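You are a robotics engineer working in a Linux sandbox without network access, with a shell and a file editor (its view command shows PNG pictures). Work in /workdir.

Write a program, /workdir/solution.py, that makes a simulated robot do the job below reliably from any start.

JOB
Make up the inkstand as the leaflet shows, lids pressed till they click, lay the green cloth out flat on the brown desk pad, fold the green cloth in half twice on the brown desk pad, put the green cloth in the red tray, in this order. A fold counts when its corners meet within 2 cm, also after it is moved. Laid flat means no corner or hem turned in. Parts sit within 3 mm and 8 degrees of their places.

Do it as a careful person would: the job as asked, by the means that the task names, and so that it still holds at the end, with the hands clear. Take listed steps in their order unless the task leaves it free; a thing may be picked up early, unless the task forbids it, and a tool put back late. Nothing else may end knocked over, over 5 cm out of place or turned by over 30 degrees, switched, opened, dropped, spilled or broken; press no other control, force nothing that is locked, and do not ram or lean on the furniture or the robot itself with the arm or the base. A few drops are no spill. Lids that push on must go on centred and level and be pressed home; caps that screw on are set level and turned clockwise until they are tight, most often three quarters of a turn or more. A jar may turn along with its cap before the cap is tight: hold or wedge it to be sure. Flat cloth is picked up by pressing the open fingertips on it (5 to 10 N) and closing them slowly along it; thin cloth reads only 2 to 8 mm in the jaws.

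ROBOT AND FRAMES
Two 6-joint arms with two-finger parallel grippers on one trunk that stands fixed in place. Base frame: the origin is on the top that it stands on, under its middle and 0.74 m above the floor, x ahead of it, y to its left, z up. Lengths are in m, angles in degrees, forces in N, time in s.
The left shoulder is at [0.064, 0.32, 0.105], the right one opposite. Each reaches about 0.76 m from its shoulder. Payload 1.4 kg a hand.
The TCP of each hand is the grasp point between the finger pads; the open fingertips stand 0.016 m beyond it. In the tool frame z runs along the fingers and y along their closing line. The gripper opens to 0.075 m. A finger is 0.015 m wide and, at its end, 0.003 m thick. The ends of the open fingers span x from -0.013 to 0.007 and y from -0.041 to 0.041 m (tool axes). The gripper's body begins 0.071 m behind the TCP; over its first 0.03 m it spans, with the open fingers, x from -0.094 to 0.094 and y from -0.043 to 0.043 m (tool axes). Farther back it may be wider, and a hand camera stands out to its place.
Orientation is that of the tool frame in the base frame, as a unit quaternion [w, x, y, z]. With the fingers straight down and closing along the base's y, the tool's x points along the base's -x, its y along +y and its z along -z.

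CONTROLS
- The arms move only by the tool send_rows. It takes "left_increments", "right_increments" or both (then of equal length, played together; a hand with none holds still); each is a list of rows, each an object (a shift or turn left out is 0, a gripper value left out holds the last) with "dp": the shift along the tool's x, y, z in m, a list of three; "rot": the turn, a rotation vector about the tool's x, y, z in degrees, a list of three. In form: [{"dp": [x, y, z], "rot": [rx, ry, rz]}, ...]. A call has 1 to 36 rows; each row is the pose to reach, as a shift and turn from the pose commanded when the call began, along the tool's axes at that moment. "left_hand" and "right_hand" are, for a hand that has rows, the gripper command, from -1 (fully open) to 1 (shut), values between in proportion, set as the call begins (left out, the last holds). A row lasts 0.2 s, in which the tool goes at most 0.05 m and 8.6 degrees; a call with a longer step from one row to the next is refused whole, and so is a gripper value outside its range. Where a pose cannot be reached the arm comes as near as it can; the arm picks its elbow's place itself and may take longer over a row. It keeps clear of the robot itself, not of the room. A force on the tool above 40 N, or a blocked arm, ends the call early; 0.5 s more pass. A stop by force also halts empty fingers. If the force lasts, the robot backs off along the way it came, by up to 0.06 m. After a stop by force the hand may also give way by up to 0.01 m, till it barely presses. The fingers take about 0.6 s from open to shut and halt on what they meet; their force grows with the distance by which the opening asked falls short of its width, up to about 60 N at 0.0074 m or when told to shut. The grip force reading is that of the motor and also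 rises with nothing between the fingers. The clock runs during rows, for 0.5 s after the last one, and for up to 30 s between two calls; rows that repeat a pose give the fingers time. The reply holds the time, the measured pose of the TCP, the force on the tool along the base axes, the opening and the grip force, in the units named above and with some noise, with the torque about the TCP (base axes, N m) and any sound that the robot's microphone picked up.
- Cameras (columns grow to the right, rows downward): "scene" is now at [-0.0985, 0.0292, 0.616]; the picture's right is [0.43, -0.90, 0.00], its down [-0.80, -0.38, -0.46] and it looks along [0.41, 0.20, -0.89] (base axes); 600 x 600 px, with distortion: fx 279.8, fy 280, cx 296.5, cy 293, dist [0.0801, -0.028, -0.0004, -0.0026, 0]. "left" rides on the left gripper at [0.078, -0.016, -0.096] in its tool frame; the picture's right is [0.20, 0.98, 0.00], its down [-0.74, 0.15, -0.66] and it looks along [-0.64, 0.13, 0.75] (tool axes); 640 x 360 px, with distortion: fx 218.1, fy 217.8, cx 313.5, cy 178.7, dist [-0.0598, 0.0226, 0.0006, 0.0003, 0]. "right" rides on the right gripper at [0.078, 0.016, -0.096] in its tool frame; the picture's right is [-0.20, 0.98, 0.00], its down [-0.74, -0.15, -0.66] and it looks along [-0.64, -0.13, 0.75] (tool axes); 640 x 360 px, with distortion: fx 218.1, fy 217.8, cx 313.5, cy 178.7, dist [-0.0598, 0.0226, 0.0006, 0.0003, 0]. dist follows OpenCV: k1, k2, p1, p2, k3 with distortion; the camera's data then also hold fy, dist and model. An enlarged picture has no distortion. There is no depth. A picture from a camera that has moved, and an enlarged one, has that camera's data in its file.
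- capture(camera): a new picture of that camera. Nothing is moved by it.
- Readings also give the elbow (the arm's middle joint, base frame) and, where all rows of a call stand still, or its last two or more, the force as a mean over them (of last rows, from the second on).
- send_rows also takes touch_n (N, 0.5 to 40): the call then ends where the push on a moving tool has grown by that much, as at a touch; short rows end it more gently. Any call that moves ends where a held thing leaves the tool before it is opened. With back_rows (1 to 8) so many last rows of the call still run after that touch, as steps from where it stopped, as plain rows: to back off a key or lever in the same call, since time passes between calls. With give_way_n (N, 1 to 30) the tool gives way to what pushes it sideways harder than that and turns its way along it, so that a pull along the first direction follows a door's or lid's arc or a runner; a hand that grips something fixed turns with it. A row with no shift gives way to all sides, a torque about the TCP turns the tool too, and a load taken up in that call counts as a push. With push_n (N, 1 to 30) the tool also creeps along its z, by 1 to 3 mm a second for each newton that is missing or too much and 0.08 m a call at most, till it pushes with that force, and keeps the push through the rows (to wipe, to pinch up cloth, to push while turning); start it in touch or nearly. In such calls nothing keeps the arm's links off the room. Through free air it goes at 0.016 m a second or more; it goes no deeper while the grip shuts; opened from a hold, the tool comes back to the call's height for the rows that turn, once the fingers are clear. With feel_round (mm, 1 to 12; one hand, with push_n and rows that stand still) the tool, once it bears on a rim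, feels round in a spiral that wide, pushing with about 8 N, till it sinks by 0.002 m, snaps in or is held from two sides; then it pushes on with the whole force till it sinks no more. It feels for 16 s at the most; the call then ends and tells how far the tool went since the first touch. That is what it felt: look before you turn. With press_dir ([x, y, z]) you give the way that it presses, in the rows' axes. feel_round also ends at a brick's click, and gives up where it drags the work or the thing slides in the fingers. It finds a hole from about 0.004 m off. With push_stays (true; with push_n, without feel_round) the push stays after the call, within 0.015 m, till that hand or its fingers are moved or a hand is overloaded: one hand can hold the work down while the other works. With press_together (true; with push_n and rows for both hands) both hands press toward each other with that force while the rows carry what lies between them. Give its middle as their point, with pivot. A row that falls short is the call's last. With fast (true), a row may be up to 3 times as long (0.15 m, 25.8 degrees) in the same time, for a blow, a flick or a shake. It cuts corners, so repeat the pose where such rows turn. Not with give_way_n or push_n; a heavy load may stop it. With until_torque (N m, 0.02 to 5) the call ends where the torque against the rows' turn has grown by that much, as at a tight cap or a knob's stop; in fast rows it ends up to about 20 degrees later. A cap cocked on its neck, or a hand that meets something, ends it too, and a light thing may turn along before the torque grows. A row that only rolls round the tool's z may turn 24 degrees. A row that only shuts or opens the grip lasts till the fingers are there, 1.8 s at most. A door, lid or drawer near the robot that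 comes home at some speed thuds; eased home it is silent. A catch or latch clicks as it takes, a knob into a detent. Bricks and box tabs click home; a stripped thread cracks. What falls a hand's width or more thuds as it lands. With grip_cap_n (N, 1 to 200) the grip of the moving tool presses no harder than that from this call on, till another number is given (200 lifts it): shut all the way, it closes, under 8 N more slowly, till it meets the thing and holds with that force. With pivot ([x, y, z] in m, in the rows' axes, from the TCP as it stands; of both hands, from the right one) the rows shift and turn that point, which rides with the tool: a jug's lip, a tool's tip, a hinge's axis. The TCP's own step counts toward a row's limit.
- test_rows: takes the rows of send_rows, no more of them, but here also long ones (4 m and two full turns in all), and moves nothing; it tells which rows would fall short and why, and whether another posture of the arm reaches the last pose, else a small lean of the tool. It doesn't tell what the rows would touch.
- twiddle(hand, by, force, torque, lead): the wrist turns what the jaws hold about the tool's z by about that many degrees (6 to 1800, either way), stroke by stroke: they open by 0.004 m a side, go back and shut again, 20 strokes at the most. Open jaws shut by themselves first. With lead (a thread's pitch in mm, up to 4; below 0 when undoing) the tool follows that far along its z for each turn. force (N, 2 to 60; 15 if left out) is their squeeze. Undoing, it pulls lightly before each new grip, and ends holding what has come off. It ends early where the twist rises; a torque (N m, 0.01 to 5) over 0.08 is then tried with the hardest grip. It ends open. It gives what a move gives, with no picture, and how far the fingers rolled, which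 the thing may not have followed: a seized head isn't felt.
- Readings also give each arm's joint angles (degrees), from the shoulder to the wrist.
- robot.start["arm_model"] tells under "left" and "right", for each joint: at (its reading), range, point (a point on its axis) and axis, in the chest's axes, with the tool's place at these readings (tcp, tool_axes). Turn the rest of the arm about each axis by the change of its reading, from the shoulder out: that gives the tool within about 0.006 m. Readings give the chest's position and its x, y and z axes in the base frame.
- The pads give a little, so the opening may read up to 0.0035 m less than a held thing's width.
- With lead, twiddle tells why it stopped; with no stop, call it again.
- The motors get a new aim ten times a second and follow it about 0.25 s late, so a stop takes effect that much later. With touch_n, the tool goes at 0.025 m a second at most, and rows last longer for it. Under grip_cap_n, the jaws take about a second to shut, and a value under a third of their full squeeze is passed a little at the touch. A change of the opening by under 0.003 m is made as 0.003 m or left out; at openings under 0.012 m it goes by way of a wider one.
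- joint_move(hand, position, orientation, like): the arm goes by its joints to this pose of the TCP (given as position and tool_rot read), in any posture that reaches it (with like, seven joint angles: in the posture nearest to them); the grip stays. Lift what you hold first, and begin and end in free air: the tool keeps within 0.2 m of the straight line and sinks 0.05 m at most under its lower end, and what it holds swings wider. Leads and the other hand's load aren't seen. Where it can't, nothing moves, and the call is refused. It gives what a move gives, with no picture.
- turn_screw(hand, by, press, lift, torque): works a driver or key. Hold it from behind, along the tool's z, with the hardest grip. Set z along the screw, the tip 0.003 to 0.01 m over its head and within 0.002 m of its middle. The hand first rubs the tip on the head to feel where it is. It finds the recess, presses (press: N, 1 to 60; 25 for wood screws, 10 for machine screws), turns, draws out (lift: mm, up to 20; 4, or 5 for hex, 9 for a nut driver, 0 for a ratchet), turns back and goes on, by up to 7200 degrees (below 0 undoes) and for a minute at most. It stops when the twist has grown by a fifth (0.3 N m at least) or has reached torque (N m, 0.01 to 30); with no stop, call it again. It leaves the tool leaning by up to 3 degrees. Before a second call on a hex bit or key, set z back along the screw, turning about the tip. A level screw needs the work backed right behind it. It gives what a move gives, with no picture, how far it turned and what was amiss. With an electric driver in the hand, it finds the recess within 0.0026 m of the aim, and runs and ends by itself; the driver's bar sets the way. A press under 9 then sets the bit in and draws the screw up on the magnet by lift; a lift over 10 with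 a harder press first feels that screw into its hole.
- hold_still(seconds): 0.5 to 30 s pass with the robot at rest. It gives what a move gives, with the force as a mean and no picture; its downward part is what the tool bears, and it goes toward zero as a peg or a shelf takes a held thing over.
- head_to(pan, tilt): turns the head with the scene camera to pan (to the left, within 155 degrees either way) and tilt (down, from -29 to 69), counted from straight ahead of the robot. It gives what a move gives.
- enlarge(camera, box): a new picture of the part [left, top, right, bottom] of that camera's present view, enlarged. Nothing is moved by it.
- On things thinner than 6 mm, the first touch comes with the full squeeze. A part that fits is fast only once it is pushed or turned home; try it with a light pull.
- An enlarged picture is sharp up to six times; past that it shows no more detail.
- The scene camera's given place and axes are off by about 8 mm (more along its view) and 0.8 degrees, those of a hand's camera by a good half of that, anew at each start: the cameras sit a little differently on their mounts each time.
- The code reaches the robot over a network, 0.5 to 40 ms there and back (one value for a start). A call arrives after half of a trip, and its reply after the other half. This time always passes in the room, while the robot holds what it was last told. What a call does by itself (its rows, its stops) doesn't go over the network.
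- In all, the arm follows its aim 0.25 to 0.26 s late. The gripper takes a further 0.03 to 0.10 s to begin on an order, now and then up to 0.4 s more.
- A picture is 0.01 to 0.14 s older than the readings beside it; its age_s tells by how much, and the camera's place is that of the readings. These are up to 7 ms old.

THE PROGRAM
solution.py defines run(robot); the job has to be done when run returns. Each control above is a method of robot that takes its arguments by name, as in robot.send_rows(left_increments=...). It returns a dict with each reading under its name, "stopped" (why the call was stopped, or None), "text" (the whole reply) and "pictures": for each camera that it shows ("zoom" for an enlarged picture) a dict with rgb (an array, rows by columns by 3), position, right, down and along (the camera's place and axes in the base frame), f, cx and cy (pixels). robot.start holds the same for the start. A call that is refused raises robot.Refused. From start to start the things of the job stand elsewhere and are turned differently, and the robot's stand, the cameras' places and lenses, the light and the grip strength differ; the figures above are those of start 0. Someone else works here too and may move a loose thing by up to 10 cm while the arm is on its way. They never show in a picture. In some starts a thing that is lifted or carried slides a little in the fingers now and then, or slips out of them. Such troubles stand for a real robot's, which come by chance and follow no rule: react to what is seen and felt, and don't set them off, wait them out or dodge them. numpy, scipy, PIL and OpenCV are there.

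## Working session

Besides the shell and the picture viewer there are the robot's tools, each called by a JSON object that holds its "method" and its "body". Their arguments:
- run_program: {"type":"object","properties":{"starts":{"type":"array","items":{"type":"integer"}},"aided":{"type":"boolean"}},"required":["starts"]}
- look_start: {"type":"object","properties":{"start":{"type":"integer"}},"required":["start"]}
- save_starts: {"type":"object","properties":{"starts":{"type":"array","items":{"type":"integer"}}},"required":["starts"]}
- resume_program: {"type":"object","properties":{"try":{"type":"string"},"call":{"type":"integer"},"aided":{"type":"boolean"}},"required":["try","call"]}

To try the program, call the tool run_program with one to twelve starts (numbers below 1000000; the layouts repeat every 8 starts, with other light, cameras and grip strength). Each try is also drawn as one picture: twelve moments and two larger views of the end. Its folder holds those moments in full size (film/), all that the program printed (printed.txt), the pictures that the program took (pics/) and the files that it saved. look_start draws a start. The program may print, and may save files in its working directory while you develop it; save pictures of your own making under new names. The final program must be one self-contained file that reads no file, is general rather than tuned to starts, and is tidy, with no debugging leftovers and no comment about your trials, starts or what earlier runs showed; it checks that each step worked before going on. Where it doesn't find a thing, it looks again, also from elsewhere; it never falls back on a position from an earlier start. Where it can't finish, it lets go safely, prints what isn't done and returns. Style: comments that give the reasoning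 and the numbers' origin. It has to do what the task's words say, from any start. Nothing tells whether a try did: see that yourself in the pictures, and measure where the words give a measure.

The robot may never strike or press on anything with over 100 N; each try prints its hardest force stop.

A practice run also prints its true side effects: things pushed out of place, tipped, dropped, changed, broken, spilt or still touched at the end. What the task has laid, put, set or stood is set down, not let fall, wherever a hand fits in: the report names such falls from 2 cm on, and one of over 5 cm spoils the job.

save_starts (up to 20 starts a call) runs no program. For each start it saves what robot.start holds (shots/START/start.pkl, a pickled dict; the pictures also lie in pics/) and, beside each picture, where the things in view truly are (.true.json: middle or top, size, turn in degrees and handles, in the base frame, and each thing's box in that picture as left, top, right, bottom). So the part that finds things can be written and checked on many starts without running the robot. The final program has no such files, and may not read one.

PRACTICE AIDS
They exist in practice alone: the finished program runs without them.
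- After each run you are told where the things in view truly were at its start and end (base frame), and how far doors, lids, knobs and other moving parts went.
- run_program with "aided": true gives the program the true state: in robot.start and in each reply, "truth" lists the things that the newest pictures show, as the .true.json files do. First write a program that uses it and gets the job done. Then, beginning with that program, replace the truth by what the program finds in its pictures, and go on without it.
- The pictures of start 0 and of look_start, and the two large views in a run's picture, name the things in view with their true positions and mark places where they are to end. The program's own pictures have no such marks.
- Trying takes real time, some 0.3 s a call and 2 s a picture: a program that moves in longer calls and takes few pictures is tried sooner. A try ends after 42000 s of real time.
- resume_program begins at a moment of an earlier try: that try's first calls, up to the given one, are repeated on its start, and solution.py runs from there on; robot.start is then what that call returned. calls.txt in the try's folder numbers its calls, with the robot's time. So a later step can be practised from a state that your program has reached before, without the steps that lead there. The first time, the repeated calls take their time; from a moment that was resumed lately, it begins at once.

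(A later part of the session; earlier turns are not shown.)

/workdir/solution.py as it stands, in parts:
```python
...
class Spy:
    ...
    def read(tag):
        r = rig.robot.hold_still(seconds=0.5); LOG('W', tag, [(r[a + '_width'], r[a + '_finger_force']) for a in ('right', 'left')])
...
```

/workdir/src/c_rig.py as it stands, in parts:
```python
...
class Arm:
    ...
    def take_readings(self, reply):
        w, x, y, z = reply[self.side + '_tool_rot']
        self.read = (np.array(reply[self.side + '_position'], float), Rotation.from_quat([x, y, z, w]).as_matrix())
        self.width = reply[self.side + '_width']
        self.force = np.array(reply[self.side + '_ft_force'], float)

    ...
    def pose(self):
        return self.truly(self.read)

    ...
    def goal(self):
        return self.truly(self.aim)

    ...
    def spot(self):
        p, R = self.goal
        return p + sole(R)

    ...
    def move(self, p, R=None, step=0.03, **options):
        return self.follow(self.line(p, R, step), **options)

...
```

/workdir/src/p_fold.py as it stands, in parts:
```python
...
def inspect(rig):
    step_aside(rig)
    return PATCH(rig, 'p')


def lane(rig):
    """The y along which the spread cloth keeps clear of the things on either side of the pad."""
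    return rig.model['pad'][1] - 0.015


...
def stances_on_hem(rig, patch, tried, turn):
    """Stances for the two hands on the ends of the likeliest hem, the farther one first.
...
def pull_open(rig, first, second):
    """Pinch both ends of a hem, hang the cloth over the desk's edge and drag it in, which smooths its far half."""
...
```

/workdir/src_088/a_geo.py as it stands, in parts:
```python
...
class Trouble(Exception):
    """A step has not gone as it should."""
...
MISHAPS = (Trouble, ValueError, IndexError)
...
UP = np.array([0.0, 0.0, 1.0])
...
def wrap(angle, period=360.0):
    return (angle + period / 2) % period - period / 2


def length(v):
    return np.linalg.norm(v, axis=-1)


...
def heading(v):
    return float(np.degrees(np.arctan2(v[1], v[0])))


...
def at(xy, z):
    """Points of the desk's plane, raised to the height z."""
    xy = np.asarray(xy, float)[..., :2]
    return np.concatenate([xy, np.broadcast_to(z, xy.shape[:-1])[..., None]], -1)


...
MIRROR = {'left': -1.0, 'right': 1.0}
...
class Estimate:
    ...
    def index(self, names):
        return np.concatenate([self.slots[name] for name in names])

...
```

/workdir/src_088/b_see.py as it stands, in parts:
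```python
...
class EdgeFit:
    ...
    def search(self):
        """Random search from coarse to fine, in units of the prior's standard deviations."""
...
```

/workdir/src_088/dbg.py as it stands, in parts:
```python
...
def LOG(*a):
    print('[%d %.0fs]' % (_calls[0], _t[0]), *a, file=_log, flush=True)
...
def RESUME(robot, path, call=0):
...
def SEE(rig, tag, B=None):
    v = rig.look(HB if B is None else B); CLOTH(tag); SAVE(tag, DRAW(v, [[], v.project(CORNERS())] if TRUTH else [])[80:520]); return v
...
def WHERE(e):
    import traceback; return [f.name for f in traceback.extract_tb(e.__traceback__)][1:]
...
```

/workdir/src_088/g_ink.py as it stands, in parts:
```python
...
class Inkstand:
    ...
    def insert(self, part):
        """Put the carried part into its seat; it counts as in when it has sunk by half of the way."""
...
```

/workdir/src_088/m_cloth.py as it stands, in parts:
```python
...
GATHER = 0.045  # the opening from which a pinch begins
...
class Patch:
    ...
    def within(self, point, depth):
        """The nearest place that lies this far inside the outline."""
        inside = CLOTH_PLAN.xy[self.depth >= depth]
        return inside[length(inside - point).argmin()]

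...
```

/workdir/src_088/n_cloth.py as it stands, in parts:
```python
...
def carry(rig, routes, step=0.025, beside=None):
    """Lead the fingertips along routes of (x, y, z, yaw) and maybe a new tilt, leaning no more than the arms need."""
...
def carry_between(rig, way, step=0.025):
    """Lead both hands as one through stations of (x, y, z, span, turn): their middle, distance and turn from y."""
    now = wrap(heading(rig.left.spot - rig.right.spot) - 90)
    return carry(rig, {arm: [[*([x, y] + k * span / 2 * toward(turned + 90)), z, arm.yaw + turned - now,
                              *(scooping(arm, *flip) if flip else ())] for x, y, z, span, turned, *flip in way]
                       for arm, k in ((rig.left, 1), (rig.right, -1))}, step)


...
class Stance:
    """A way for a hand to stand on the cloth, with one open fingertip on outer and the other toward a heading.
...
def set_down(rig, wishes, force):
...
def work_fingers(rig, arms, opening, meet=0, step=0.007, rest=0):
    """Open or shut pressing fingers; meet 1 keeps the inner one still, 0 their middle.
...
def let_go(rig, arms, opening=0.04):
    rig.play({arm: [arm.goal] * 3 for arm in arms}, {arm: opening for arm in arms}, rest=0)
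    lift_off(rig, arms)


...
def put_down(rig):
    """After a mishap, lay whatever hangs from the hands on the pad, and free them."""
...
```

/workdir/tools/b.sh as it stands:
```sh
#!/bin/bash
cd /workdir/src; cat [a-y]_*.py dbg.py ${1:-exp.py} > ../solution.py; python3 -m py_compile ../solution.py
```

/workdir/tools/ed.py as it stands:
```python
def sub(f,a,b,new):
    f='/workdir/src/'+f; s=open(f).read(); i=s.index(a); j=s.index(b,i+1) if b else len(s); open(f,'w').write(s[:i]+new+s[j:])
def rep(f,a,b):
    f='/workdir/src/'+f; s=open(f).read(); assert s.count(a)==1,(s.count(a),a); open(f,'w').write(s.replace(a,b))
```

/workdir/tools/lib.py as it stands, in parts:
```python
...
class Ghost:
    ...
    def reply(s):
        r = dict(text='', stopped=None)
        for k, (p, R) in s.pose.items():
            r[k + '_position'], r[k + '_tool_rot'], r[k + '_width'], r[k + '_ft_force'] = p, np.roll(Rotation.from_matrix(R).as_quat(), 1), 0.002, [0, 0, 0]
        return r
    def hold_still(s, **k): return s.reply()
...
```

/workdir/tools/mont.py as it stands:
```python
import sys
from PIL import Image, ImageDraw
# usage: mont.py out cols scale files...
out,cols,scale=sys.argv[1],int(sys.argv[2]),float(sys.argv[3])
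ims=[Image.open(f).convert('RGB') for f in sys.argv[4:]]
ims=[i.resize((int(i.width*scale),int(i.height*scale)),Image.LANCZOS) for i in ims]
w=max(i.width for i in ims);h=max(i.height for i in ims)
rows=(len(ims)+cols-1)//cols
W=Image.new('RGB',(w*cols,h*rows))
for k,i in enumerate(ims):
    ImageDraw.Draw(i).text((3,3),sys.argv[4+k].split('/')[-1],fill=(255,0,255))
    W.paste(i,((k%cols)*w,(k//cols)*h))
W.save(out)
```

{"method": "resume_program", "body": {"try": "078_start26", "call": 674, "aided": true}}

```text
start 26: the program ran to its end; ended at 1197 s after 57 calls; force stops 0; side effects: none; picture: runs/091_start26/film.png
truly, at the start (base frame, m): inkstand base middle [0.108, 0.549, 0.015], turned 91.0 degrees; inkwell middle [0.267, 0.623, 0.027], turned 97.0 degrees; pen socket middle [0.364, 0.516, 0.022], turned 92.0 degrees; desk pen middle [0.344, 0.465, 0.066], turned 92.0 degrees; inkwell middle [0.339, 0.625, 0.027], turned 88.0 degrees; pen socket middle [0.249, 0.513, 0.022], turned 92.0 degrees; desk pen middle [0.272, 0.463, 0.066], turned 92.0 degrees; sand shaker middle [0.307, 0.515, 0.028], turned 92.0 degrees; inkwell lid middle [0.341, 0.565, 0.015], turned 92.0 degrees; inkwell lid middle [0.269, 0.563, 0.015], turned 92.0 degrees; green cloth middle [0.185, 0.217, 0.025], its own corners [[0.276, 0.157, 0.006], [0.256, 0.236, 0.001], [0.128, 0.3, 0.001], [0.152, 0.144, 0.001]], 18% lying open; brown desk pad top [0.2, 0.215, 0.0], turned 90.0 degrees; red tray inside top [0.275, -0.128, 0.005], turned 69.0 degrees; red tray middle [0.275, -0.128, 0.011], turned 69.0 degrees; inkstand leaflet middle [-0.145, 0.495, 0.133], turned 89.0 degrees; inkstand parts tray middle [0.306, 0.549, 0.019], turned 92.0 degrees
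truly, at the end (base frame, m): inkstand base middle [0.108, 0.549, 0.015], turned 91.0 degrees; inkwell middle [0.11, 0.5, 0.034], turned 91.0 degrees; pen socket middle [0.106, 0.648, 0.029], turned 91.0 degrees; desk pen middle [0.112, 0.451, 0.079], turned 151.0 degrees; inkwell middle [0.108, 0.596, 0.034], turned 91.0 degrees; pen socket middle [0.112, 0.451, 0.029], turned 113.0 degrees; desk pen middle [0.106, 0.645, 0.079], turned 137.0 degrees; sand shaker middle [0.109, 0.549, 0.035], turned 89.0 degrees; inkwell lid middle [0.108, 0.596, 0.056], turned 123.0 degrees; inkwell lid middle [0.11, 0.5, 0.056], turned 157.0 degrees; green cloth middle [0.261, 0.201, 0.002], its own corners [[0.104, 0.354, 0.001], [0.126, 0.054, 0.011], [0.423, 0.045, 0.001], [0.413, 0.361, 0.005]], 98% lying open; brown desk pad top [0.2, 0.215, 0.0], turned 90.0 degrees; red tray inside top [0.275, -0.128, 0.005], turned 69.0 degrees; red tray middle [0.275, -0.128, 0.011], turned 69.0 degrees; inkstand parts tray middle [0.306, 0.549, 0.019], turned 92.0 degrees
```

```bash
cd /workdir && cut -c1-250 runs/091_start26/log.txt
```

```text
[679 1142s] W empty meet 1 0.0040 [0.004, 0.005] [(0.004, 0.1), (0.005, 0.0)]
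[683 1146s] W empty meet 1 0.0030 [0.002, 0.004] [(0.002, 0.1), (0.004, 0.0)]
[687 1150s] W empty meet 1 0.0025 [0.002, 0.0017] [(0.002, 0.0), (0.0017, 0.0)]
[691 1155s] W empty meet 1 0.0020 [0.002, 0.0013] [(0.002, 0.2), (0.0013, 0.1)]
[695 1160s] W empty meet 1 0.0016 [0.002, 0.0026] [(0.002, 0.1), (0.0026, 0.1)]
[699 1164s] W empty meet 1 0.0012 [0.0, 0.0] [(0.0, 40.9), (0.0, 41.4)]
[703 1169s] W empty meet 1 0.0008 [0.0, 0.0] [(0.0, 41.7), (0.0, 41.9)]
[707 1173s] W empty meet 0 0.0040 [0.004, 0.004] [(0.004, 0.1), (0.004, 0.1)]
[711 1177s] W empty meet 0 0.0030 [0.002, 0.002] [(0.002, 0.1), (0.002, 0.0)]
[715 1181s] W empty meet 0 0.0025 [0.002, 0.002] [(0.002, 0.1), (0.002, 0.1)]
[719 1185s] W empty meet 0 0.0020 [0.002, 0.002] [(0.002, 0.1), (0.002, 0.1)]
[723 1189s] W empty meet 0 0.0016 [0.002, 0.002] [(0.002, 0.2), (0.002, 0.0)]
[727 1193s] W empty meet 0 0.0012 [0.0, 0.0] [(0.0, 41.9), (0.0, 41.8)]
[731 1197s] W empty meet 0 0.0008 [0.0, 0.0] [(0.0, 40.9), (0.0, 42.1)]
```

```bash
cd /workdir && cat > src/exp_soft.txt <<'E'
def W(rig, tag):
    if rig.rehearsing: return
    r = rig.robot.hold_still(seconds=0.5); LOG('W', tag, [(r[a + '_width'], r[a + '_finger_force']) for a in ('right', 'left')])
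def pinch(stance):
    arm = stance.arm
    arm.yaw, arm.tilt, arm.inner, arm.opening = stance.yaw, (stance.pitch, 0, 0), stance.inner, GATHER
    set_down(arm.rig, {arm: (at(stance.spot, 0.08), stance.open.pose[1])}, 7)
    work_fingers(arm.rig, [arm], 0.012, stance.meet, 0.012)
    work_fingers(arm.rig, [arm], 0.002, 0, 0.012); W(arm.rig, 'shut')
    arm.move(arm.goal[0] + 0.015 * UP, step=0.004); W(arm.rig, 'raised')
def tauten(rig, place):
    left, right = rig.left, rig.right
    least = np.clip(length(left.spot - right.spot) - 0.005, 0.085, 0.24)
    turned = wrap(heading(left.spot - right.spot) - 90)
    carry(rig, {arm: [[*arm.spot[:2], 0.12, arm.yaw],
                      [*(place + [0, -MIRROR[arm.side] * least / 2, 0]), np.clip(arm.yaw - turned, -30, 50)]]
                for arm in rig.arms}); W(rig, 'up %.3f' % least)
    if not rig.rehearsing: SEE(rig, 'up')
    return least
def main(robot):
    rig, _ = RESUME(robot, '/workdir/runs/078_start26/mark_spread674.pkl')
    for k in range(2):
      try:
        patch = inspect(rig)
        both = stances_on_hem(rig, patch, [], 0)
        pull_open(rig, *both)
      except MISHAPS as trouble:
        LOG('TROUBLE', trouble, WHERE(trouble)); put_down(rig)
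    inspect(rig)
E
tools/b.sh exp_soft.txt
```

```text
(no output)
```

{"method": "resume_program", "body": {"try": "078_start26", "call": 674, "aided": true}}

```text
start 26: the program ran to its end; ended at 1272 s after 71 calls; force stops 0; side effects: none; picture: runs/092_start26/film.png
truly, at the start (base frame, m): inkstand base middle [0.108, 0.549, 0.015], turned 91.0 degrees; inkwell middle [0.267, 0.623, 0.027], turned 97.0 degrees; pen socket middle [0.364, 0.516, 0.022], turned 92.0 degrees; desk pen middle [0.344, 0.465, 0.066], turned 92.0 degrees; inkwell middle [0.339, 0.625, 0.027], turned 88.0 degrees; pen socket middle [0.249, 0.513, 0.022], turned 92.0 degrees; desk pen middle [0.272, 0.463, 0.066], turned 92.0 degrees; sand shaker middle [0.307, 0.515, 0.028], turned 92.0 degrees; inkwell lid middle [0.341, 0.565, 0.015], turned 92.0 degrees; inkwell lid middle [0.269, 0.563, 0.015], turned 92.0 degrees; green cloth middle [0.185, 0.217, 0.025], its own corners [[0.276, 0.157, 0.006], [0.256, 0.236, 0.001], [0.128, 0.3, 0.001], [0.152, 0.144, 0.001]], 18% lying open; brown desk pad top [0.2, 0.215, 0.0], turned 90.0 degrees; red tray inside top [0.275, -0.128, 0.005], turned 69.0 degrees; red tray middle [0.275, -0.128, 0.011], turned 69.0 degrees; inkstand leaflet middle [-0.145, 0.495, 0.133], turned 89.0 degrees; inkstand parts tray middle [0.306, 0.549, 0.019], turned 92.0 degrees
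truly, at the end (base frame, m): inkstand base middle [0.108, 0.549, 0.015], turned 91.0 degrees; inkwell middle [0.11, 0.5, 0.034], turned 91.0 degrees; pen socket middle [0.106, 0.648, 0.029], turned 91.0 degrees; desk pen middle [0.112, 0.451, 0.079], turned 151.0 degrees; inkwell middle [0.108, 0.596, 0.034], turned 91.0 degrees; pen socket middle [0.112, 0.451, 0.029], turned 113.0 degrees; desk pen middle [0.106, 0.645, 0.079], turned 137.0 degrees; sand shaker middle [0.109, 0.549, 0.035], turned 89.0 degrees; inkwell lid middle [0.108, 0.596, 0.056], turned 123.0 degrees; inkwell lid middle [0.11, 0.5, 0.056], turned 157.0 degrees; green cloth middle [0.261, 0.182, 0.003], its own corners [[0.175, 0.322, 0.006], [0.172, 0.04, 0.002], [0.424, 0.04, 0.001], [0.383, 0.352, 0.002]], 83% lying open; brown desk pad top [0.2, 0.215, 0.0], turned 90.0 degrees; red tray inside top [0.275, -0.128, 0.005], turned 69.0 degrees; inkstand parts tray middle [0.306, 0.549, 0.019], turned 92.0 degrees; red tray middle [0.275, -0.128, 0.011], turned 69.0 degrees
```

```bash
cd /workdir && cut -c1-200 runs/092_start26/log.txt; python3 tools/mont.py pics/a.png 3 0.7 runs/092_start26/d*.jpg
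```

```text
[677 1138s] CLOTH 1 p area 1.00 [[0.104, 0.354, 0.001], [0.126, 0.054, 0.011], [0.423, 0.045, 0.001], [0.413, 0.361, 0.005]] 0.98 0.013 {}
[677 1138s] option [0.406 0.328] [0.414 0.074] 0.3 0.6 3.5 = -5.5
[686 1155s] W shut [(0.002, 7.7), (0.0056, 0.0)]
[688 1158s] W raised [(0.002, 7.1), (0.0056, 0.0)]
[698 1171s] W shut [(0.002, 7.4), (0.0023, 4.1)]
[700 1174s] W raised [(0.002, 6.7), (0.0023, 4.2)]
[702 1181s] W up 0.220 [(0.002, 7.4), (0.0023, 3.7)]
[703 1181s] CLOTH up [[0.375, 0.349, 0.055], [0.35, 0.066, 0.042], [0.396, 0.072, 0.309], [0.412, 0.306, 0.335]] 0.17 0.353 {}
[711 1203s] CLOTH 3 p area 0.89 [[0.378, 0.384, 0.005], [0.43, 0.077, 0.001], [0.139, 0.045, 0.022], [0.174, 0.316, 0.002]] 0.87 0.022 {}
[711 1203s] option [0.349 0.37 ] [0.42  0.101] 0.7 0.7 4.3 = -3.6
[720 1222s] W shut [(0.0023, 5.3), (0.0393, 0.1)]
[722 1225s] W raised [(0.0023, 5.1), (0.0393, 0.1)]
[732 1240s] W shut [(0.0023, 5.2), (0.0023, 3.0)]
[734 1243s] W raised [(0.0023, 5.0), (0.0023, 2.3)]
[736 1250s] W up 0.240 [(0.0023, 5.1), (0.0023, 2.3)]
[737 1250s] CLOTH up [[0.415, 0.312, 0.31], [0.397, 0.074, 0.31], [0.347, 0.07, 0.041], [0.387, 0.354, 0.086]] 0.16 0.339 {}
[745 1271s] CLOTH 5 p area 0.84 [[0.175, 0.322, 0.006], [0.172, 0.04, 0.002], [0.424, 0.04, 0.001], [0.383, 0.352, 0.002]] 0.83 0.024 {}
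```

View /workdir/pics/a.png

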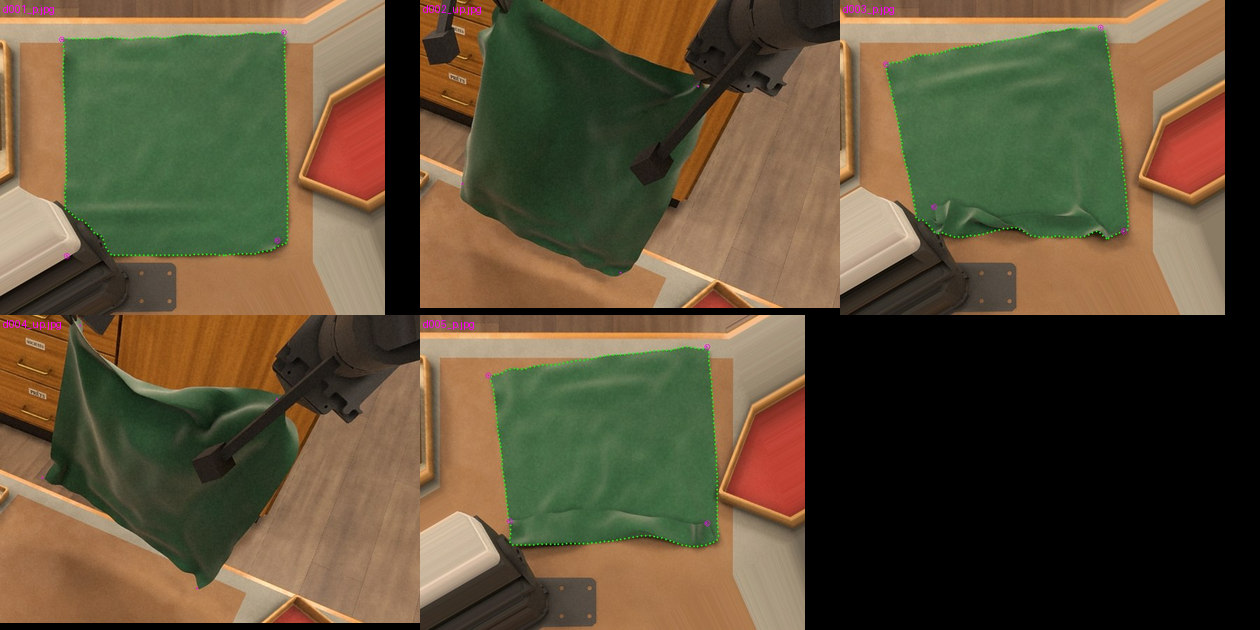

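```bash
cd /workdir && python3 - <<'E'
s=open('src/exp_soft.txt').read()
s=s[:s.index('def tauten')]+'''
def main(robot):
    rig, _ = RESUME(robot, '/workdir/runs/078_start26/mark_spread674.pkl')
    left, right = rig.left, rig.right
    for dl, dr in ((-90, 90), (180, 180)):
      try:
        patch = inspect(rig)
        def st(arm, p, d): return min((Stance(arm, patch.within(p, 0.009), d, pitch, 1, 0) for pitch in range(-32, 50, 8)), key=lambda s: s.cost)
        pinch(st(right, [0.44, 0.06], dr)); pinch(st(left, [0.44, 0.30], dl))
        d = length(left.spot - right.spot); LOG('dist', d)
        place = np.array([rig.brink - 0.06, lane(rig) - 0.015, 0.32]); least = 0.085
        carry(rig, {arm: [[*arm.spot[:2], 0.12, arm.yaw], [*(place + [0, -MIRROR[arm.side] * least / 2, 0]), np.clip(arm.yaw, -30, 50)]] for arm in rig.arms})
        for span in np.arange(least, d + 0.06, 0.008):
            carry_between(rig, [(*place, span, 0)])
            LOG('T %.3f pull %.1f' % (span, (right.force[1] - left.force[1]) / 2), right.force[1], left.force[1], 'lag %.1f' % (1000 * sum(MIRROR[a.side] * (a.read[0] - a.aim[0])[1] for a in rig.arms)), right.squeeze, left.squeeze)
        SEE(rig, 'up')
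        if min(left.squeeze, right.squeeze) > 1:
            way = [(0.035, 0.28), (0.04, 0.12), (-0.04, 0.04), (-0.20, 0.04), (-0.24, 0.08), (-0.285, 0.02)]
            carry_between(rig, [(rig.brink + x, place[1], z, span - 0.02, 0) for x, z in way])
            let_go(rig, rig.arms)
        else: raise Trouble('lost')
      except MISHAPS as trouble:
        LOG('TROUBLE', trouble, WHERE(trouble)); return
    inspect(rig)
'''
open('src/exp_soft.txt','w').write(s)
import sys; sys.path.insert(0,'tools')
from ed import *
rep('c_rig.py',"self.width = reply[self.side + '_width']","self.width, self.squeeze = reply[self.side + '_width'], reply[self.side + '_finger_force']")
E
tools/b.sh exp_soft.txt
```

```text
(no output)
```

{"method": "resume_program", "body": {"try": "078_start26", "call": 674, "aided": true}}

```text
start 26: the program ran to its end; ended at 1196 s after 43 calls; force stops 0; side effects: signing cloth is still touched; picture: runs/093_start26/film.png
truly, at the start (base frame, m): inkstand base middle [0.108, 0.549, 0.015], turned 91.0 degrees; inkwell middle [0.267, 0.623, 0.027], turned 97.0 degrees; pen socket middle [0.364, 0.516, 0.022], turned 92.0 degrees; desk pen middle [0.344, 0.465, 0.066], turned 92.0 degrees; inkwell middle [0.339, 0.625, 0.027], turned 88.0 degrees; pen socket middle [0.249, 0.513, 0.022], turned 92.0 degrees; desk pen middle [0.272, 0.463, 0.066], turned 92.0 degrees; sand shaker middle [0.307, 0.515, 0.028], turned 92.0 degrees; inkwell lid middle [0.341, 0.565, 0.015], turned 92.0 degrees; inkwell lid middle [0.269, 0.563, 0.015], turned 92.0 degrees; green cloth middle [0.185, 0.217, 0.025], its own corners [[0.276, 0.157, 0.006], [0.256, 0.236, 0.001], [0.128, 0.3, 0.001], [0.152, 0.144, 0.001]],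 18% lying open; brown desk pad top [0.2, 0.215, 0.0], turned 90.0 degrees; red tray inside top [0.275, -0.128, 0.005], turned 69.0 degrees; red tray middle [0.275, -0.128, 0.011], turned 69.0 degrees; inkstand leaflet middle [-0.145, 0.495, 0.133], turned 89.0 degrees; inkstand parts tray middle [0.306, 0.549, 0.019], turned 92.0 degrees
truly, at the end (base frame, m): inkstand base middle [0.108, 0.549, 0.015], turned 91.0 degrees; inkwell middle [0.11, 0.5, 0.034], turned 91.0 degrees; pen socket middle [0.106, 0.648, 0.029], turned 91.0 degrees; desk pen middle [0.112, 0.451, 0.079], turned 151.0 degrees; inkwell middle [0.108, 0.596, 0.034], turned 91.0 degrees; pen socket middle [0.112, 0.451, 0.029], turned 113.0 degrees; desk pen middle [0.106, 0.645, 0.079], turned 137.0 degrees; sand shaker middle [0.109, 0.549, 0.035], turned 89.0 degrees; inkwell lid middle [0.108, 0.596, 0.056], turned 123.0 degrees; inkwell lid middle [0.11, 0.5, 0.056], turned 157.0 degrees; green cloth middle [0.376, 0.21, 0.186], its own corners [[0.369, 0.328, 0.043], [0.355, 0.102, 0.032], [0.367, 0.06, 0.325], [0.437, 0.302, 0.324]], 15% lying open; brown desk pad top [0.2, 0.215, 0.0], turned 90.0 degrees; red tray inside top [0.275, -0.128, 0.005], turned 69.0 degrees; red tray middle [0.275, -0.128, 0.011], turned 69.0 degrees; inkstand parts tray middle [0.306, 0.549, 0.019], turned 92.0 degrees
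```

```bash
cd /workdir && cut -c1-200 runs/093_start26/log.txt
```

```text
[677 1138s] CLOTH 1 p area 1.00 [[0.104, 0.354, 0.001], [0.126, 0.054, 0.011], [0.423, 0.045, 0.001], [0.413, 0.361, 0.005]] 0.98 0.013 {}
[686 1152s] W shut [(0.0023, 5.3), (0.0056, 0.1)]
[688 1155s] W raised [(0.0023, 5.2), (0.0056, 0.0)]
[697 1167s] W shut [(0.0023, 5.5), (0.002, 10.1)]
[699 1170s] W raised [(0.0023, 5.7), (0.002, 9.8)]
[699 1170s] dist 0.16758506487371863
[701 1177s] T 0.085 pull -1.0 -1.9 0.1 lag 1.6 5.0 10.4
[702 1178s] T 0.093 pull 1.4 2.7 0.0 lag 1.0 5.5 10.4
[703 1179s] T 0.101 pull 1.2 2.5 0.0 lag 0.5 5.1 10.3
[704 1180s] T 0.109 pull -0.5 -1.7 -0.7 lag -0.0 5.0 9.6
[705 1182s] T 0.117 pull 1.1 1.6 -0.6 lag -0.3 5.4 9.4
[706 1183s] T 0.125 pull -1.2 -2.5 -0.1 lag 0.2 5.0 10.0
[707 1184s] T 0.133 pull -1.6 -3.3 0.0 lag 0.2 5.2 10.0
[708 1185s] T 0.141 pull -0.7 -2.0 -0.6 lag 0.9 4.9 10.0
[709 1186s] T 0.149 pull -2.0 -3.7 0.3 lag -0.8 5.6 9.9
[710 1188s] T 0.157 pull -1.5 -2.5 0.5 lag 0.1 5.3 9.9
[711 1189s] T 0.165 pull 0.6 1.7 0.4 lag 0.6 5.3 9.6
[712 1190s] T 0.173 pull -2.1 -4.0 0.3 lag 1.3 5.2 10.0
[713 1191s] T 0.181 pull 1.1 1.8 -0.5 lag 2.9 5.1 10.0
[714 1192s] T 0.189 pull 2.4 3.1 -1.6 lag 6.0 5.8 9.6
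[715 1194s] T 0.197 pull 2.3 3.7 -0.9 lag 9.6 7.6 10.0
[716 1195s] T 0.205 pull -0.4 -1.7 -0.8 lag 14.2 9.1 10.1
[717 1196s]    >> send_rows ['stopped in row 3 (right hand): the held thing left the tool; the commanded pose is now the measured one']
[717 1196s] TROUBLE stopped in row 3 (right hand): the held thing left the tool; the commanded pose is now the measured one ['carry_between', 'carry', 'travel', 'play']
```

```bash
cd /workdir
cat tools/folds.py tools/fold2.py | head -50; python3 tools/folds.py 088; python3 tools/fold2.py 088; python3 tools/folds.py 078; python3 tools/fold2.py 078
```

```text
"""folds.py run: true corner offsets through the folds. A = corners held in fold 1 (top), B = free ones; r/l = right/left in fold 1"""
import sys, re, glob, numpy as np
for d in sorted(glob.glob('/workdir/runs/%s*' % sys.argv[1])):
    for seg in open(d + '/log.txt').read().split('MARK flat')[1:]:
        seg = seg.split('MARK spread')[0]; order = None; out = []; last = None
        for l in seg.split('\n'):
            m = re.search(r'CLOTH (.*?) (\[\[.*\]\])', l)
            if m:
                c = np.array(eval(m[2])) * 1000
                if order is None:
                    far = np.argsort(-c[:, 0]); a, b = sorted(far[:2], key=lambda i: c[i, 1]), sorted(far[2:], key=lambda i: c[i, 1]); order = [a[0], b[0], a[1], b[1]]
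                last = c[order]
            f = lambda v: '(%3d,%3d)' % tuple(np.round(v[:2]))
            if 'oblong' in l and not out: out.append('f1 r%s l%s' % (f(last[0] - last[1]), f(last[2] - last[3])))
            elif 'MARK turned' in l: out.append('tn near%s far%s' % (f(last[0] - last[1]), f(last[2] - last[3])))
            elif 'dragged' in l: out.append('dr %s %s' % (f(last[0] - last[1]), f(last[2] - last[3])))
            elif 'SPREAD' in l or 'MARK square' in l: out.append(('f2' if 'fold2' in l else 'sq' if 'square' in l else 'end') + ' %d:' % max(np.linalg.norm(p - q) for p in last for q in last) + ''.join(f(last[k] - last[1]) for k in (0, 2, 3)))
        if out: print(d[-2:], ' | '.join(out))
import sys, re, glob, numpy as np, subprocess
f = lambda v: '(%3d,%3d,%2d)' % tuple(np.round(v[:3])) if len(v)>2 else '(%3d,%3d)' % tuple(np.round(v))
fs=[]
for d in sorted(glob.glob('/workdir/runs/%s*' % sys.argv[1])):
    for seg in open(d + '/log.txt').read().split('MARK turned')[1:]:
        if 'SPREAD fold2' not in seg.split('MARK')[0]: continue
        seg = seg.split('MARK')[0]; C = re.findall(r'CLOTH (.*?) (\[\[.*\]\])', seg)
        g = lambda t: np.array(eval([c for n, c in C if t in n][-1])) * 1000
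        half, dn, end, held = g('half'), g('down'), g(' p '), g('held'); o = np.argsort(half[:, 2]); lo, hi = o[:2], o[2:]
        near = np.array(re.search(r'near \[(.*)\]', seg)[1].split(), float) * 1000; ld = re.search(r'lead (\S+) (\S+) \((\S+), (\S+)\)', seg)
        print(d[-2:], 'lead %2d span %3d beside %2d %2d' % tuple(1000 * float(v) for v in ld.groups()), 'held', f(held[hi].mean(0)), 'seen-true', f(near[:2] - half[lo].mean(0)[:2]), 'turn %.0f' % -np.degrees(np.arctan2(near[2] - near[0], near[3] - near[1])),
              'low moved', f((end - half)[lo].mean(0)[:2]), 'top at down', f(dn[hi].mean(0) - half[lo].mean(0)), 'end', f(end[hi].mean(0) - half[lo].mean(0)), re.search(r'oblong (.*) skew', seg)[1])
        k = int([n for n, c in C if ' p ' in n][-1].split()[0]); fs += glob.glob(d + '/d%03d_*' % k)
from PIL import Image, ImageDraw
W = Image.new('RGB', (280 * 7, 280 * -(-len(fs) // 7)))
for k, n in enumerate(fs):
    W.paste(Image.open(n).crop((160, 0, 440, 280)), (k % 7 * 280, k // 7 * 280)); ImageDraw.Draw(W).text((k % 7 * 280, k // 7 * 280 + 265), n.split('start')[1])
W.save('/workdir/pics/m.png')
37 f1 r( -8,-21) l( 24, -1)
37 f1 r( -9, -2) l( -8,  6) | tn near( -9, -2) far( -8,  6) | dr (  0,  9) ( -1,  2) | f2 13:( -1,  7)( -1,  5)(  1,  2) | sq 13:( -1,  7)( -1,  5)(  1,  2) | end 13:( -3, -1)(  0,  0)(  5,  2)
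39 f1 r( -5, -6) l(  3,  3) | tn near( -5, -6) far(  3,  3) | dr ( -4,  3) ( -5, -6) | f2 11:( -4,  4)( -6, -3)( -7,  4) | sq 11:( -4,  4)( -6, -3)( -7,  4) | end 10:( -5, -5)(  5, -9)(  1, -6)
41 f1 r( -4, -3) l(  3, -5) | tn near( -4, -3) far(  3, -5) | dr ( -3,  5) ( -8, -6) | f2 7:( -3,  5)(  3,  1)( -4,  4) | sq 7:( -3,  5)(  3,  1)( -4,  4) | end 9:( -2, -4)(  1,  2)(  5,  2)
42 f1 r(-13, -5) l(  1, -2) | tn near(-13, -5) far(  1, -2) | dr ( -4, 15) ( -6, -2) | f2 23:(-10, 21)( -1,  9)( -4,  9) | sq 23:(-10, 21)( -1,  9)( -4,  9) | end 26:(-26, -3)(-13, -1)(-10,  0)
43 f1 r( -4, -3) l(  2,  4) | tn near( -4, -3) far(  2,  4) | dr ( -3,  2) ( -2, -5) | f2 6:( -3,  1)( -1, -1)( -2,  5) | sq 6:( -3,  1)( -1, -1)( -2,  5) | end 6:( -4, -5)(  0, -5)( -2, -1)
44 f1 r( -1, -3) l( -2,  8) | tn near( -1, -3) far( -2,  8) | dr ( -2,  2) (  3, -1) | f2 5:( -1,  3)(  1,  1)(  2,  1) | sq 5:( -1,  3)(  1,  1)(  2,  1) | end 7:( -1, -2)(  1,  1)(  2,  4)
45 f1 r(-10,  1) l( -9,  7) | tn near(-10,  1) far( -9,  7) | dr (  0, 13) ( -3,  5) | f2 31:( -7, 19)( 15, 13)(  6,  9) | sq 31:( -7, 19)( 15, 13)(  6,  9)
47 f1 r(-17, -2) l( -7, -1) | tn near(-17, -2) far( -7, -1) | dr ( -4, 19) ( -3,  1) | f2 24:( -8, 23)(  2, 21)( -3, 18)
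37 lead  7 span 104 beside 24 25 held (454, 58,24) seen-true (  1, -8) turn 1 low moved (  0, -2) top at down (  4,  3,30) end (  0, -2, 6) off [1. 5. 6. 5.] blunt [1. 2. 1. 3.] ragged 2
39 lead  4 span 106 beside 25 24 held (446, 51,26) seen-true (  2, -1) turn -1 low moved ( -1, -1) top at down ( 12,  6,30) end ( -6, -2, 7) off [0. 4. 5. 8.] blunt [7. 1. 3. 1.] ragged 5
41 lead 11 span 105 beside 25 23 held (460, 52,26) seen-true ( -5, -2) turn -0 low moved ( -2, -1) top at down (  5,  6,30) end (  0, -1, 0) off [1. 7. 7. 6.] blunt [1. 2. 2. 3.] ragged 2
42 lead 14 span 102 beside 25 25 held (456, 50,26) seen-true (  1, -8) turn 1 low moved ( -3,  4) top at down ( 12,  2,30) end (  0,  2,-2) off [ 6. 14.  6.  4.] blunt [ 5. 11.  2.  3.] ragged 8
43 lead 11 span 103 beside 25 25 held (456, 56,26) seen-true (  2,  6) turn -0 low moved (  0, -1) top at down (  6,  8,30) end (  0,  0, 2) off [2. 7. 6. 4.] blunt [2. 2. 2. 2.] ragged 2
44 lead 14 span 104 beside 25 25 held (454, 51,28) seen-true (  6,  0) turn 3 low moved (  0,  0) top at down ( 10,  9,30) end (  2, -1, 2) off [1. 3. 7. 7.] blunt [5. 6. 2. 3.] ragged 4
45 lead  4 span 101 beside 25 25 held (444, 51,20) seen-true ( -6, -3) turn -2 low moved ( -8,  6) top at down ( 14,  8,32) end (  6,  7,20) off [5. 8. 5. 3.] blunt [4. 8. 3. 3.] ragged 6
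47 lead  7 span 104 beside 25 25 held (454, 56,23) seen-true (  4, -9) turn 3 low moved (-13,  0) top at down ( 12,  0,20) end (-10,  8, 8) off [20.  7.  4.  2.] blunt [14. 12.  2.  0.] ragged 12
24 f1 r( -4,  2) l(  0, -4) | tn near( -4,  2) far(  0, -4) | dr (  0,  6) ( -4, -1) | f2 23:( -1,  6)(-16, -6)(-22, -4) | sq 23:( -1,  6)(-16, -6)(-22, -4)
24 f1 r(  2,  2) l( -2,  2) | tn near(  2,  2) far( -2,  2) | dr (  1, -2) (  1,  1) | f2 14:(  1, -1)( -6,  3)(-13,  3) | sq 14:(  1, -1)( -6,  3)(-13,  3) | end 21:(  4, -1)(  2, -5)(  3,-21)
25 f1 r(  4,  3) l( -1,-24) | tn near(  4,  3) far( -1,-24) | dr (  2, -2) (-20, 14) | f2 104:(  3, -2)( 56, 86)(-16, 10)
25 f1 r( -4,  4) l(-10,  0) | tn near( -4,  4) far(-10,  0) | dr (  3,  4) (  6, 11) | f2 16:(  1,  3)( -5, 15)( -7,  6) | sq 16:(  1,  3)( -5, 15)( -7,  6) | end 16:( -2,  0)( -8, -1)(  7, -1)
27 f1 r( -5, -4) l(  0,  3) | tn near( -5, -4) far(  0,  3) | dr ( -3,  5) (  1, -1) | f2 17:( -4,  5)( -1,  7)(-11, 12) | sq 17:( -4,  5)( -1,  7)(-11, 12) | end 18:( -2, -5)( -1, -3)(  0,-18)
28 f1 r( -1, -1) l( -5,  3) | tn near( -1, -1) far( -5,  3) | dr ( -2,  1) (  2,  4) | f2 11:( -3,  1)( -6,  5)( -9,  5) | sq 11:( -3,  1)( -6,  5)( -9,  5) | end 9:(  1, -3)(  0, -6)(  0, -9)
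29 f1 r(  3,  3) l(  2,  7) | tn near(  3,  3) far(  2,  7) | dr (  3,  0) (  4, -1) | f2 19:(  2, -1)( -4,  3)(-14,  9) | sq 19:(  2, -1)( -4,  3)(-14,  9) | end 17:(  2,  1)( -1, -3)(  1,-16)
30 f1 r( -4, -2) l( -3, -2) | tn near( -4, -2) far( -3, -2) | dr ( -4,  4) ( -3,  0) | f2 17:( -4,  4)(-13,  5)(-17,  4) | sq 17:( -4,  4)(-13,  5)(-17,  4) | end 25:( -4, -5)( -2,-12)( -6,-25)
30 f1 r(  2, -8) l( -1,  2) | tn near(  2, -8) far( -1,  2) | dr ( -7, -2) ( -1, -1) | f2 19:( -7,  0)(-15, -1)(-19,  6) | sq 19:( -7,  0)(-15, -1)(-19,  6) | end 23:(  4, -5)( -2,-22)( -2,-23)
31 f1 r( -3, -2) l(  1,  4) | tn near( -3, -2) far(  1,  4) | dr ( -3,  4) (  1, -3) | f2 17:( -2,  3)(  1,  4)( -5,  7) | sq 17:( -2,  3)(  1,  4)( -5,  7) | end 7:(  2, -1)(  4,  2)(  5, -5)
32 f1 r( -2,  1) l( -6,  0) | tn near( -2,  1) far( -6,  0) | dr ( -1,  2) (  1,  7) | f2 37:(  0,  2)(-27, 25)(-32, 19)
32 f1 r(  6,  7) l( -4,  7) | tn near(  6,  7) far( -4,  7) | dr (  7, -7) (  8,  2) | f2 14:(  7, -7)( -2,  1)( -4,  2)
32 f1 r(-18,-14) l( -7,-12) | tn near(-18,-14) far( -7,-12) | dr (-15, 20) ( -8,  3) | f2 37:(-16, 18)(-20, 19)(-34, 14) | sq 37:(-16, 18)(-20, 19)(-34, 14) | end 35:(-22,-19)(-17, -7)(-11,-34)
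24 lead 12 span 105 beside 24 24 held (458, 53,22) seen-true (  6,  2) turn 2 low moved (  0,  0) top at down (  8,  6,32) end (-18, -8,-1) off [ 3.  9.  4. 14.] blunt [8. 2. 1. 2.] ragged 6
24 lead 12 span 102 beside 24 27 held (464, 56,22) seen-true (  6,  4) turn 3 low moved (  0,  0) top at down (  1,  8,28) end (-10,  3, 2) off [ 3. -1.  3. -2.] blunt [3. 6. 3. 1.] ragged 5
25 lead  1 span 102 beside 26 24 held (298, 58,10) seen-true (-33,-32) turn 9 low moved ( -2,  3) top at down (-11,-32,14) end (-36,-36, 4) off [17. 11.  5.  1.] blunt [14. 17.  1.  2.] ragged 13
25 lead 17 span 103 beside 25 24 held (473, 66,14) seen-true ( -4,  6) turn -0 low moved (  0, -1) top at down ( -4, 18,25) end ( -6,  8, 4) off [-1.  2.  5. -0.] blunt [10.  3.  4.  3.] ragged 8
27 lead 13 span 105 beside 25 24 held (462, 56,22) seen-true ( 12, -2) turn 1 low moved ( -1,  1) top at down (  8,  8,30) end ( -5,  8, 6) off [  0.  -1.   5. -14.] blunt [2. 6. 5. 1.] ragged 4
28 lead 13 span 105 beside 25 25 held (462, 54,23) seen-true (  0, -3) turn 1 low moved (  0,  0) top at down (  0, 10,28) end ( -6,  4, 4) off [  5.  -7.   4. -11.] blunt [5. 4. 2. 3.] ragged 3
29 lead  9 span 105 beside 24 24 held (456, 54,22) seen-true ( -3,  5) turn 1 low moved (  0,  0) top at down (  1, 11,28) end (-10,  6, 5) off [ 2.  2.  2. -7.] blunt [3. 9. 3. 3.] ragged 6
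30 lead  9 span 105 beside 25 25 held (455, 50,22) seen-true (  3, -4) turn 3 low moved (  0, -1) top at down ( 10,  6,28) end (-13,  2,-2) off [3. 4. 4. 2.] blunt [6. 4. 2. 2.] ragged 5
30 lead 10 span 103 beside 26 25 held (460, 52,23) seen-true ( -2, -3) turn 0 low moved (  0,  0) top at down (  0,  7,32) end (-14,  2,-2) off [  1.   1.   4. -11.] blunt [1. 2. 3. 2.] ragged 4
31 lead 13 span 107 beside 23 24 held (458, 51,22) seen-true (  0, -6) turn 0 low moved (  0,  0) top at down (  9,  6,30) end ( -2,  4,12) off [ 1.  8.  3. -5.] blunt [3. 4. 3. 6.] ragged 5
32 lead 13 span 104 beside 24 24 held (469, 62,19) seen-true (  3, -2) turn 3 low moved (  2,  0) top at down (  2, 16,30) end (-28, 20, 0) off [10.  7.  7. -5.] blunt [ 2. 19.  2.  2.] ragged 17
32 lead 15 span 104 beside 25 24 held (462, 52,23) seen-true ( -1,  3) turn -3 low moved (  0, -1) top at down (  1, 10,33) end ( -6,  4, 0) off [  6.  14.  -1. -12.] blunt [ 4. 10.  9.  2.] ragged 7
32 lead  5 span 104 beside 25 25 held (459, 63,22) seen-true ( 10,-11) turn 6 low moved ( -1,  0) top at down (  4,  5,30) end (-20,  7, 8) off [12.  7.  0.  5.] blunt [ 4. 11.  1.  2.] ragged 9
```

```bash
cd /workdir && cat > tools/fold1.py <<'E'
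import sys, re, glob, numpy as np
f = lambda v: '(%3d,%3d)' % tuple(np.round(v))
fs=[]
for d in sorted(sum((glob.glob('/workdir/runs/%s*' % a) for a in sys.argv[1:]), [])):
    for seg in open(d + '/log.txt').read().split('MARK flat')[1:]:
        seg = seg.split('MARK')[0]
        if 'oblong' not in seg: continue
        C = re.findall(r'CLOTH (.*?) (\[\[.*\]\])', seg)
        g = lambda t: np.array(eval([c for n, c in C if t in n][-1])) * 1000
        half, dn, end, held = g('half'), g('down'), g(' p '), g('held'); o = np.argsort(half[:, 2]); lo, hi = [sorted(k, key=lambda i: half[i, 1]) for k in (o[:2], o[2:])]
        seen = np.array(re.search(r'half \[(.*)\]', seg)[1].split(), float).reshape(2, 2) * 1000; ld = re.search(r'lead (\[.*\]|\S+) (\S+) \((\S+), (\S+)\)', seg)
        print(d[-2:], 'lead', (1000 * np.array(ld[1].strip('[]').split(), float)).round(), 'heldx', f(held[hi, 0] - 445), 'seen-true x', f(seen[:, 0] - half[lo, 0]), 'y', f(seen[:, 1] - half[lo, 1]), 'turn %2.0f' % -np.degrees(np.arctan2(*(seen[1] - seen[0]))),
              'lowmov x', f((end - half)[lo, 0]), 'down x', f(dn[hi, 0] - half[lo, 0]), 'fall x', f((end - dn)[hi, 0]), 'END x', f(end[hi, 0] - end[lo, 0]), 'y', f(end[hi, 1] - end[lo, 1]), re.search(r'oblong (.*) blunt', seg)[1])
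        fs += [glob.glob(d + '/d%03d_*' % int([n for n, c in C if t in n][-1].split()[0]))[0] for t in ('held', 'half', ' p ')]
print(' '.join(fs), file=open('/tmp/fs', 'w'))
E
python3 tools/fold1.py 078 088; python3 tools/mont.py pics/a.png 3 0.8 $(cat /tmp/fs | tr ' ' '\n' | grep -E "start(42|45|47|44)")
```

```text
24 lead [11.] heldx ( 13,  9) seen-true x (  5,  6) y (  3,  1) turn  3 lowmov x (  3,  2) down x ( -5,  3) fall x (  4, -1) END x ( -4,  0) y (  2, -4) off [8. 1. 8. 1.]
24 lead [6.] heldx ( 11, -6) seen-true x (  7,  7) y ( 14,  2) turn -1 lowmov x (  4,  3) down x (  2, -6) fall x (  4,  7) END x (  2, -2) y (  2,  2) off [11.  4.  1.  4.]
25 lead [6.] heldx ( 11, 12) seen-true x ( -7,  7) y (  8, 12) turn -0 lowmov x ( -2, 14) down x ( -3, 15) fall x (  5, -2) END x (  4, -1) y (  3,-24) off [-1.  2.  6. -1.]
25 lead [11.] heldx ( 16,  6) seen-true x ( -7, -3) y ( 17,  6) turn  1 lowmov x (  0,  8) down x ( -4, -2) fall x (  0,  0) END x ( -4,-10) y (  4,  0) off [1. 1. 9. 4.]
27 lead [13.] heldx ( 13,  7) seen-true x (  8,  8) y (  0, -2) turn  6 lowmov x (  2,  0) down x ( -7, -4) fall x (  4,  4) END x ( -5,  0) y ( -4,  3) off [10. -1.  2.  5.]
28 lead [12.] heldx ( 12,  1) seen-true x ( -2, -1) y ( -4, -5) turn  4 lowmov x (  1,  0) down x ( -7,-11) fall x (  7,  6) END x ( -1, -5) y ( -1,  3) off [9. 0. 6. 2.]
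29 lead [8.] heldx (  5, 12) seen-true x ( -2, -8) y ( 17,  5) turn  1 lowmov x ( -1,  1) down x ( -6,  2) fall x (  8,  1) END x (  3,  2) y (  3,  7) off [8. 1. 6. 1.]
30 lead [8.] heldx ( -6, 12) seen-true x ( -3,  0) y ( -1, -2) turn  2 lowmov x (  0,  8) down x (-24,  3) fall x ( 20,  2) END x ( -4, -3) y ( -2, -2) off [ 9.  1.  2. -0.]
30 lead [9.] heldx ( 12, 13) seen-true x (  0,  3) y ( -2, -1) turn  1 lowmov x (  1,  7) down x ( -2,  5) fall x (  5,  1) END x (  2, -1) y ( -8,  2) off [7. 3. 5. 1.]
31 lead [12.] heldx ( 10, 10) seen-true x ( -1, -2) y (  0, -6) turn  2 lowmov x (  0,  2) down x ( -9,  1) fall x (  6,  2) END x ( -3,  1) y ( -2,  4) off [6. 1. 8. 2.]
32 lead [9.] heldx ( 15,  7) seen-true x (  0,  0) y ( -2, -5) turn  7 lowmov x (  1,  6) down x ( -3, -1) fall x (  2,  1) END x ( -2, -6) y (  1,  0) off [13.  2.  6. -2.]
32 lead [14.] heldx ( 24,  6) seen-true x (  1,  2) y ( 10, -4) turn -0 lowmov x (  0,  2) down x (  4, -3) fall x (  2,  1) END x (  6, -4) y (  7,  7) off [10. -6.  5.  5.]
32 lead [8.] heldx (  0, 13) seen-true x (  0,  2) y ( -2, -5) turn  6 lowmov x ( 12, 15) down x (-17,  5) fall x ( 11,  3) END x (-18, -7) y (-14,-12) off [ 8. -4.  3. -1.]
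37 lead [6.] heldx ( -6, -2) seen-true x ( 38, 21) y (-21, -6) turn -0 lowmov x ( 37, -1) down x (  7, 17) fall x ( 22,  6) END x ( -8, 24) y (-21, -1) off [ 9.  0. 16. -0.]
37 lead [11.] heldx ( 10, -9) seen-true x (  3, -1) y (  4, -4) turn -0 lowmov x ( 11,  0) down x ( -5,-19) fall x (  7, 11) END x ( -9, -8) y ( -2,  6) off [ 9. -1.  2. -0.]
39 lead [16.] heldx (  9, 10) seen-true x (  3,  3) y (  4,  6) turn  2 lowmov x (  4,  1) down x ( -9,  0) fall x (  8,  4) END x ( -5,  3) y ( -6,  3) off [ 8. -1.  5.  4.]
41 lead [15.] heldx ( 11, 10) seen-true x (  3, -6) y ( -3, -2) turn  3 lowmov x ( 11, -1) down x ( -1, -4) fall x (  8,  6) END x ( -4,  3) y ( -3, -5) off [10.  2.  2. -0.]
42 lead [9.] heldx ( -4,  5) seen-true x ( -3,  0) y (  1,  1) turn  5 lowmov x ( 12,  2) down x (-20,  0) fall x ( 19,  3) END x (-13,  1) y ( -5, -2) off [10.  1.  3. -3.]
43 lead [13.] heldx ( 14,  6) seen-true x ( -1,  7) y (  5,  6) turn  5 lowmov x (  0,  4) down x ( -8,  4) fall x (  4,  2) END x ( -4,  2) y ( -3,  4) off [11.  2.  2. -1.]
44 lead [16.] heldx (  9,  8) seen-true x ( 10,  0) y (  1,  1) turn  2 lowmov x (  6,  0) down x ( -3,-11) fall x (  8,  9) END x ( -1, -2) y ( -3,  8) off [11.  2.  3. -1.]
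45 lead [11.] heldx ( 11, -9) seen-true x ( -7, -8) y (  6,  1) turn  0 lowmov x ( 12,  5) down x ( -7,-20) fall x (  9, 16) END x (-10, -9) y (  1,  7) off [ 7.  0.  7. -2.]
47 lead [12.] heldx (  6,  6) seen-true x (-20,  4) y ( -8,  1) turn -3 lowmov x ( -1, 13) down x (-28,  3) fall x ( 10,  3) END x (-17, -7) y ( -2, -1) off [ 9.  2.  0. -1.]
```

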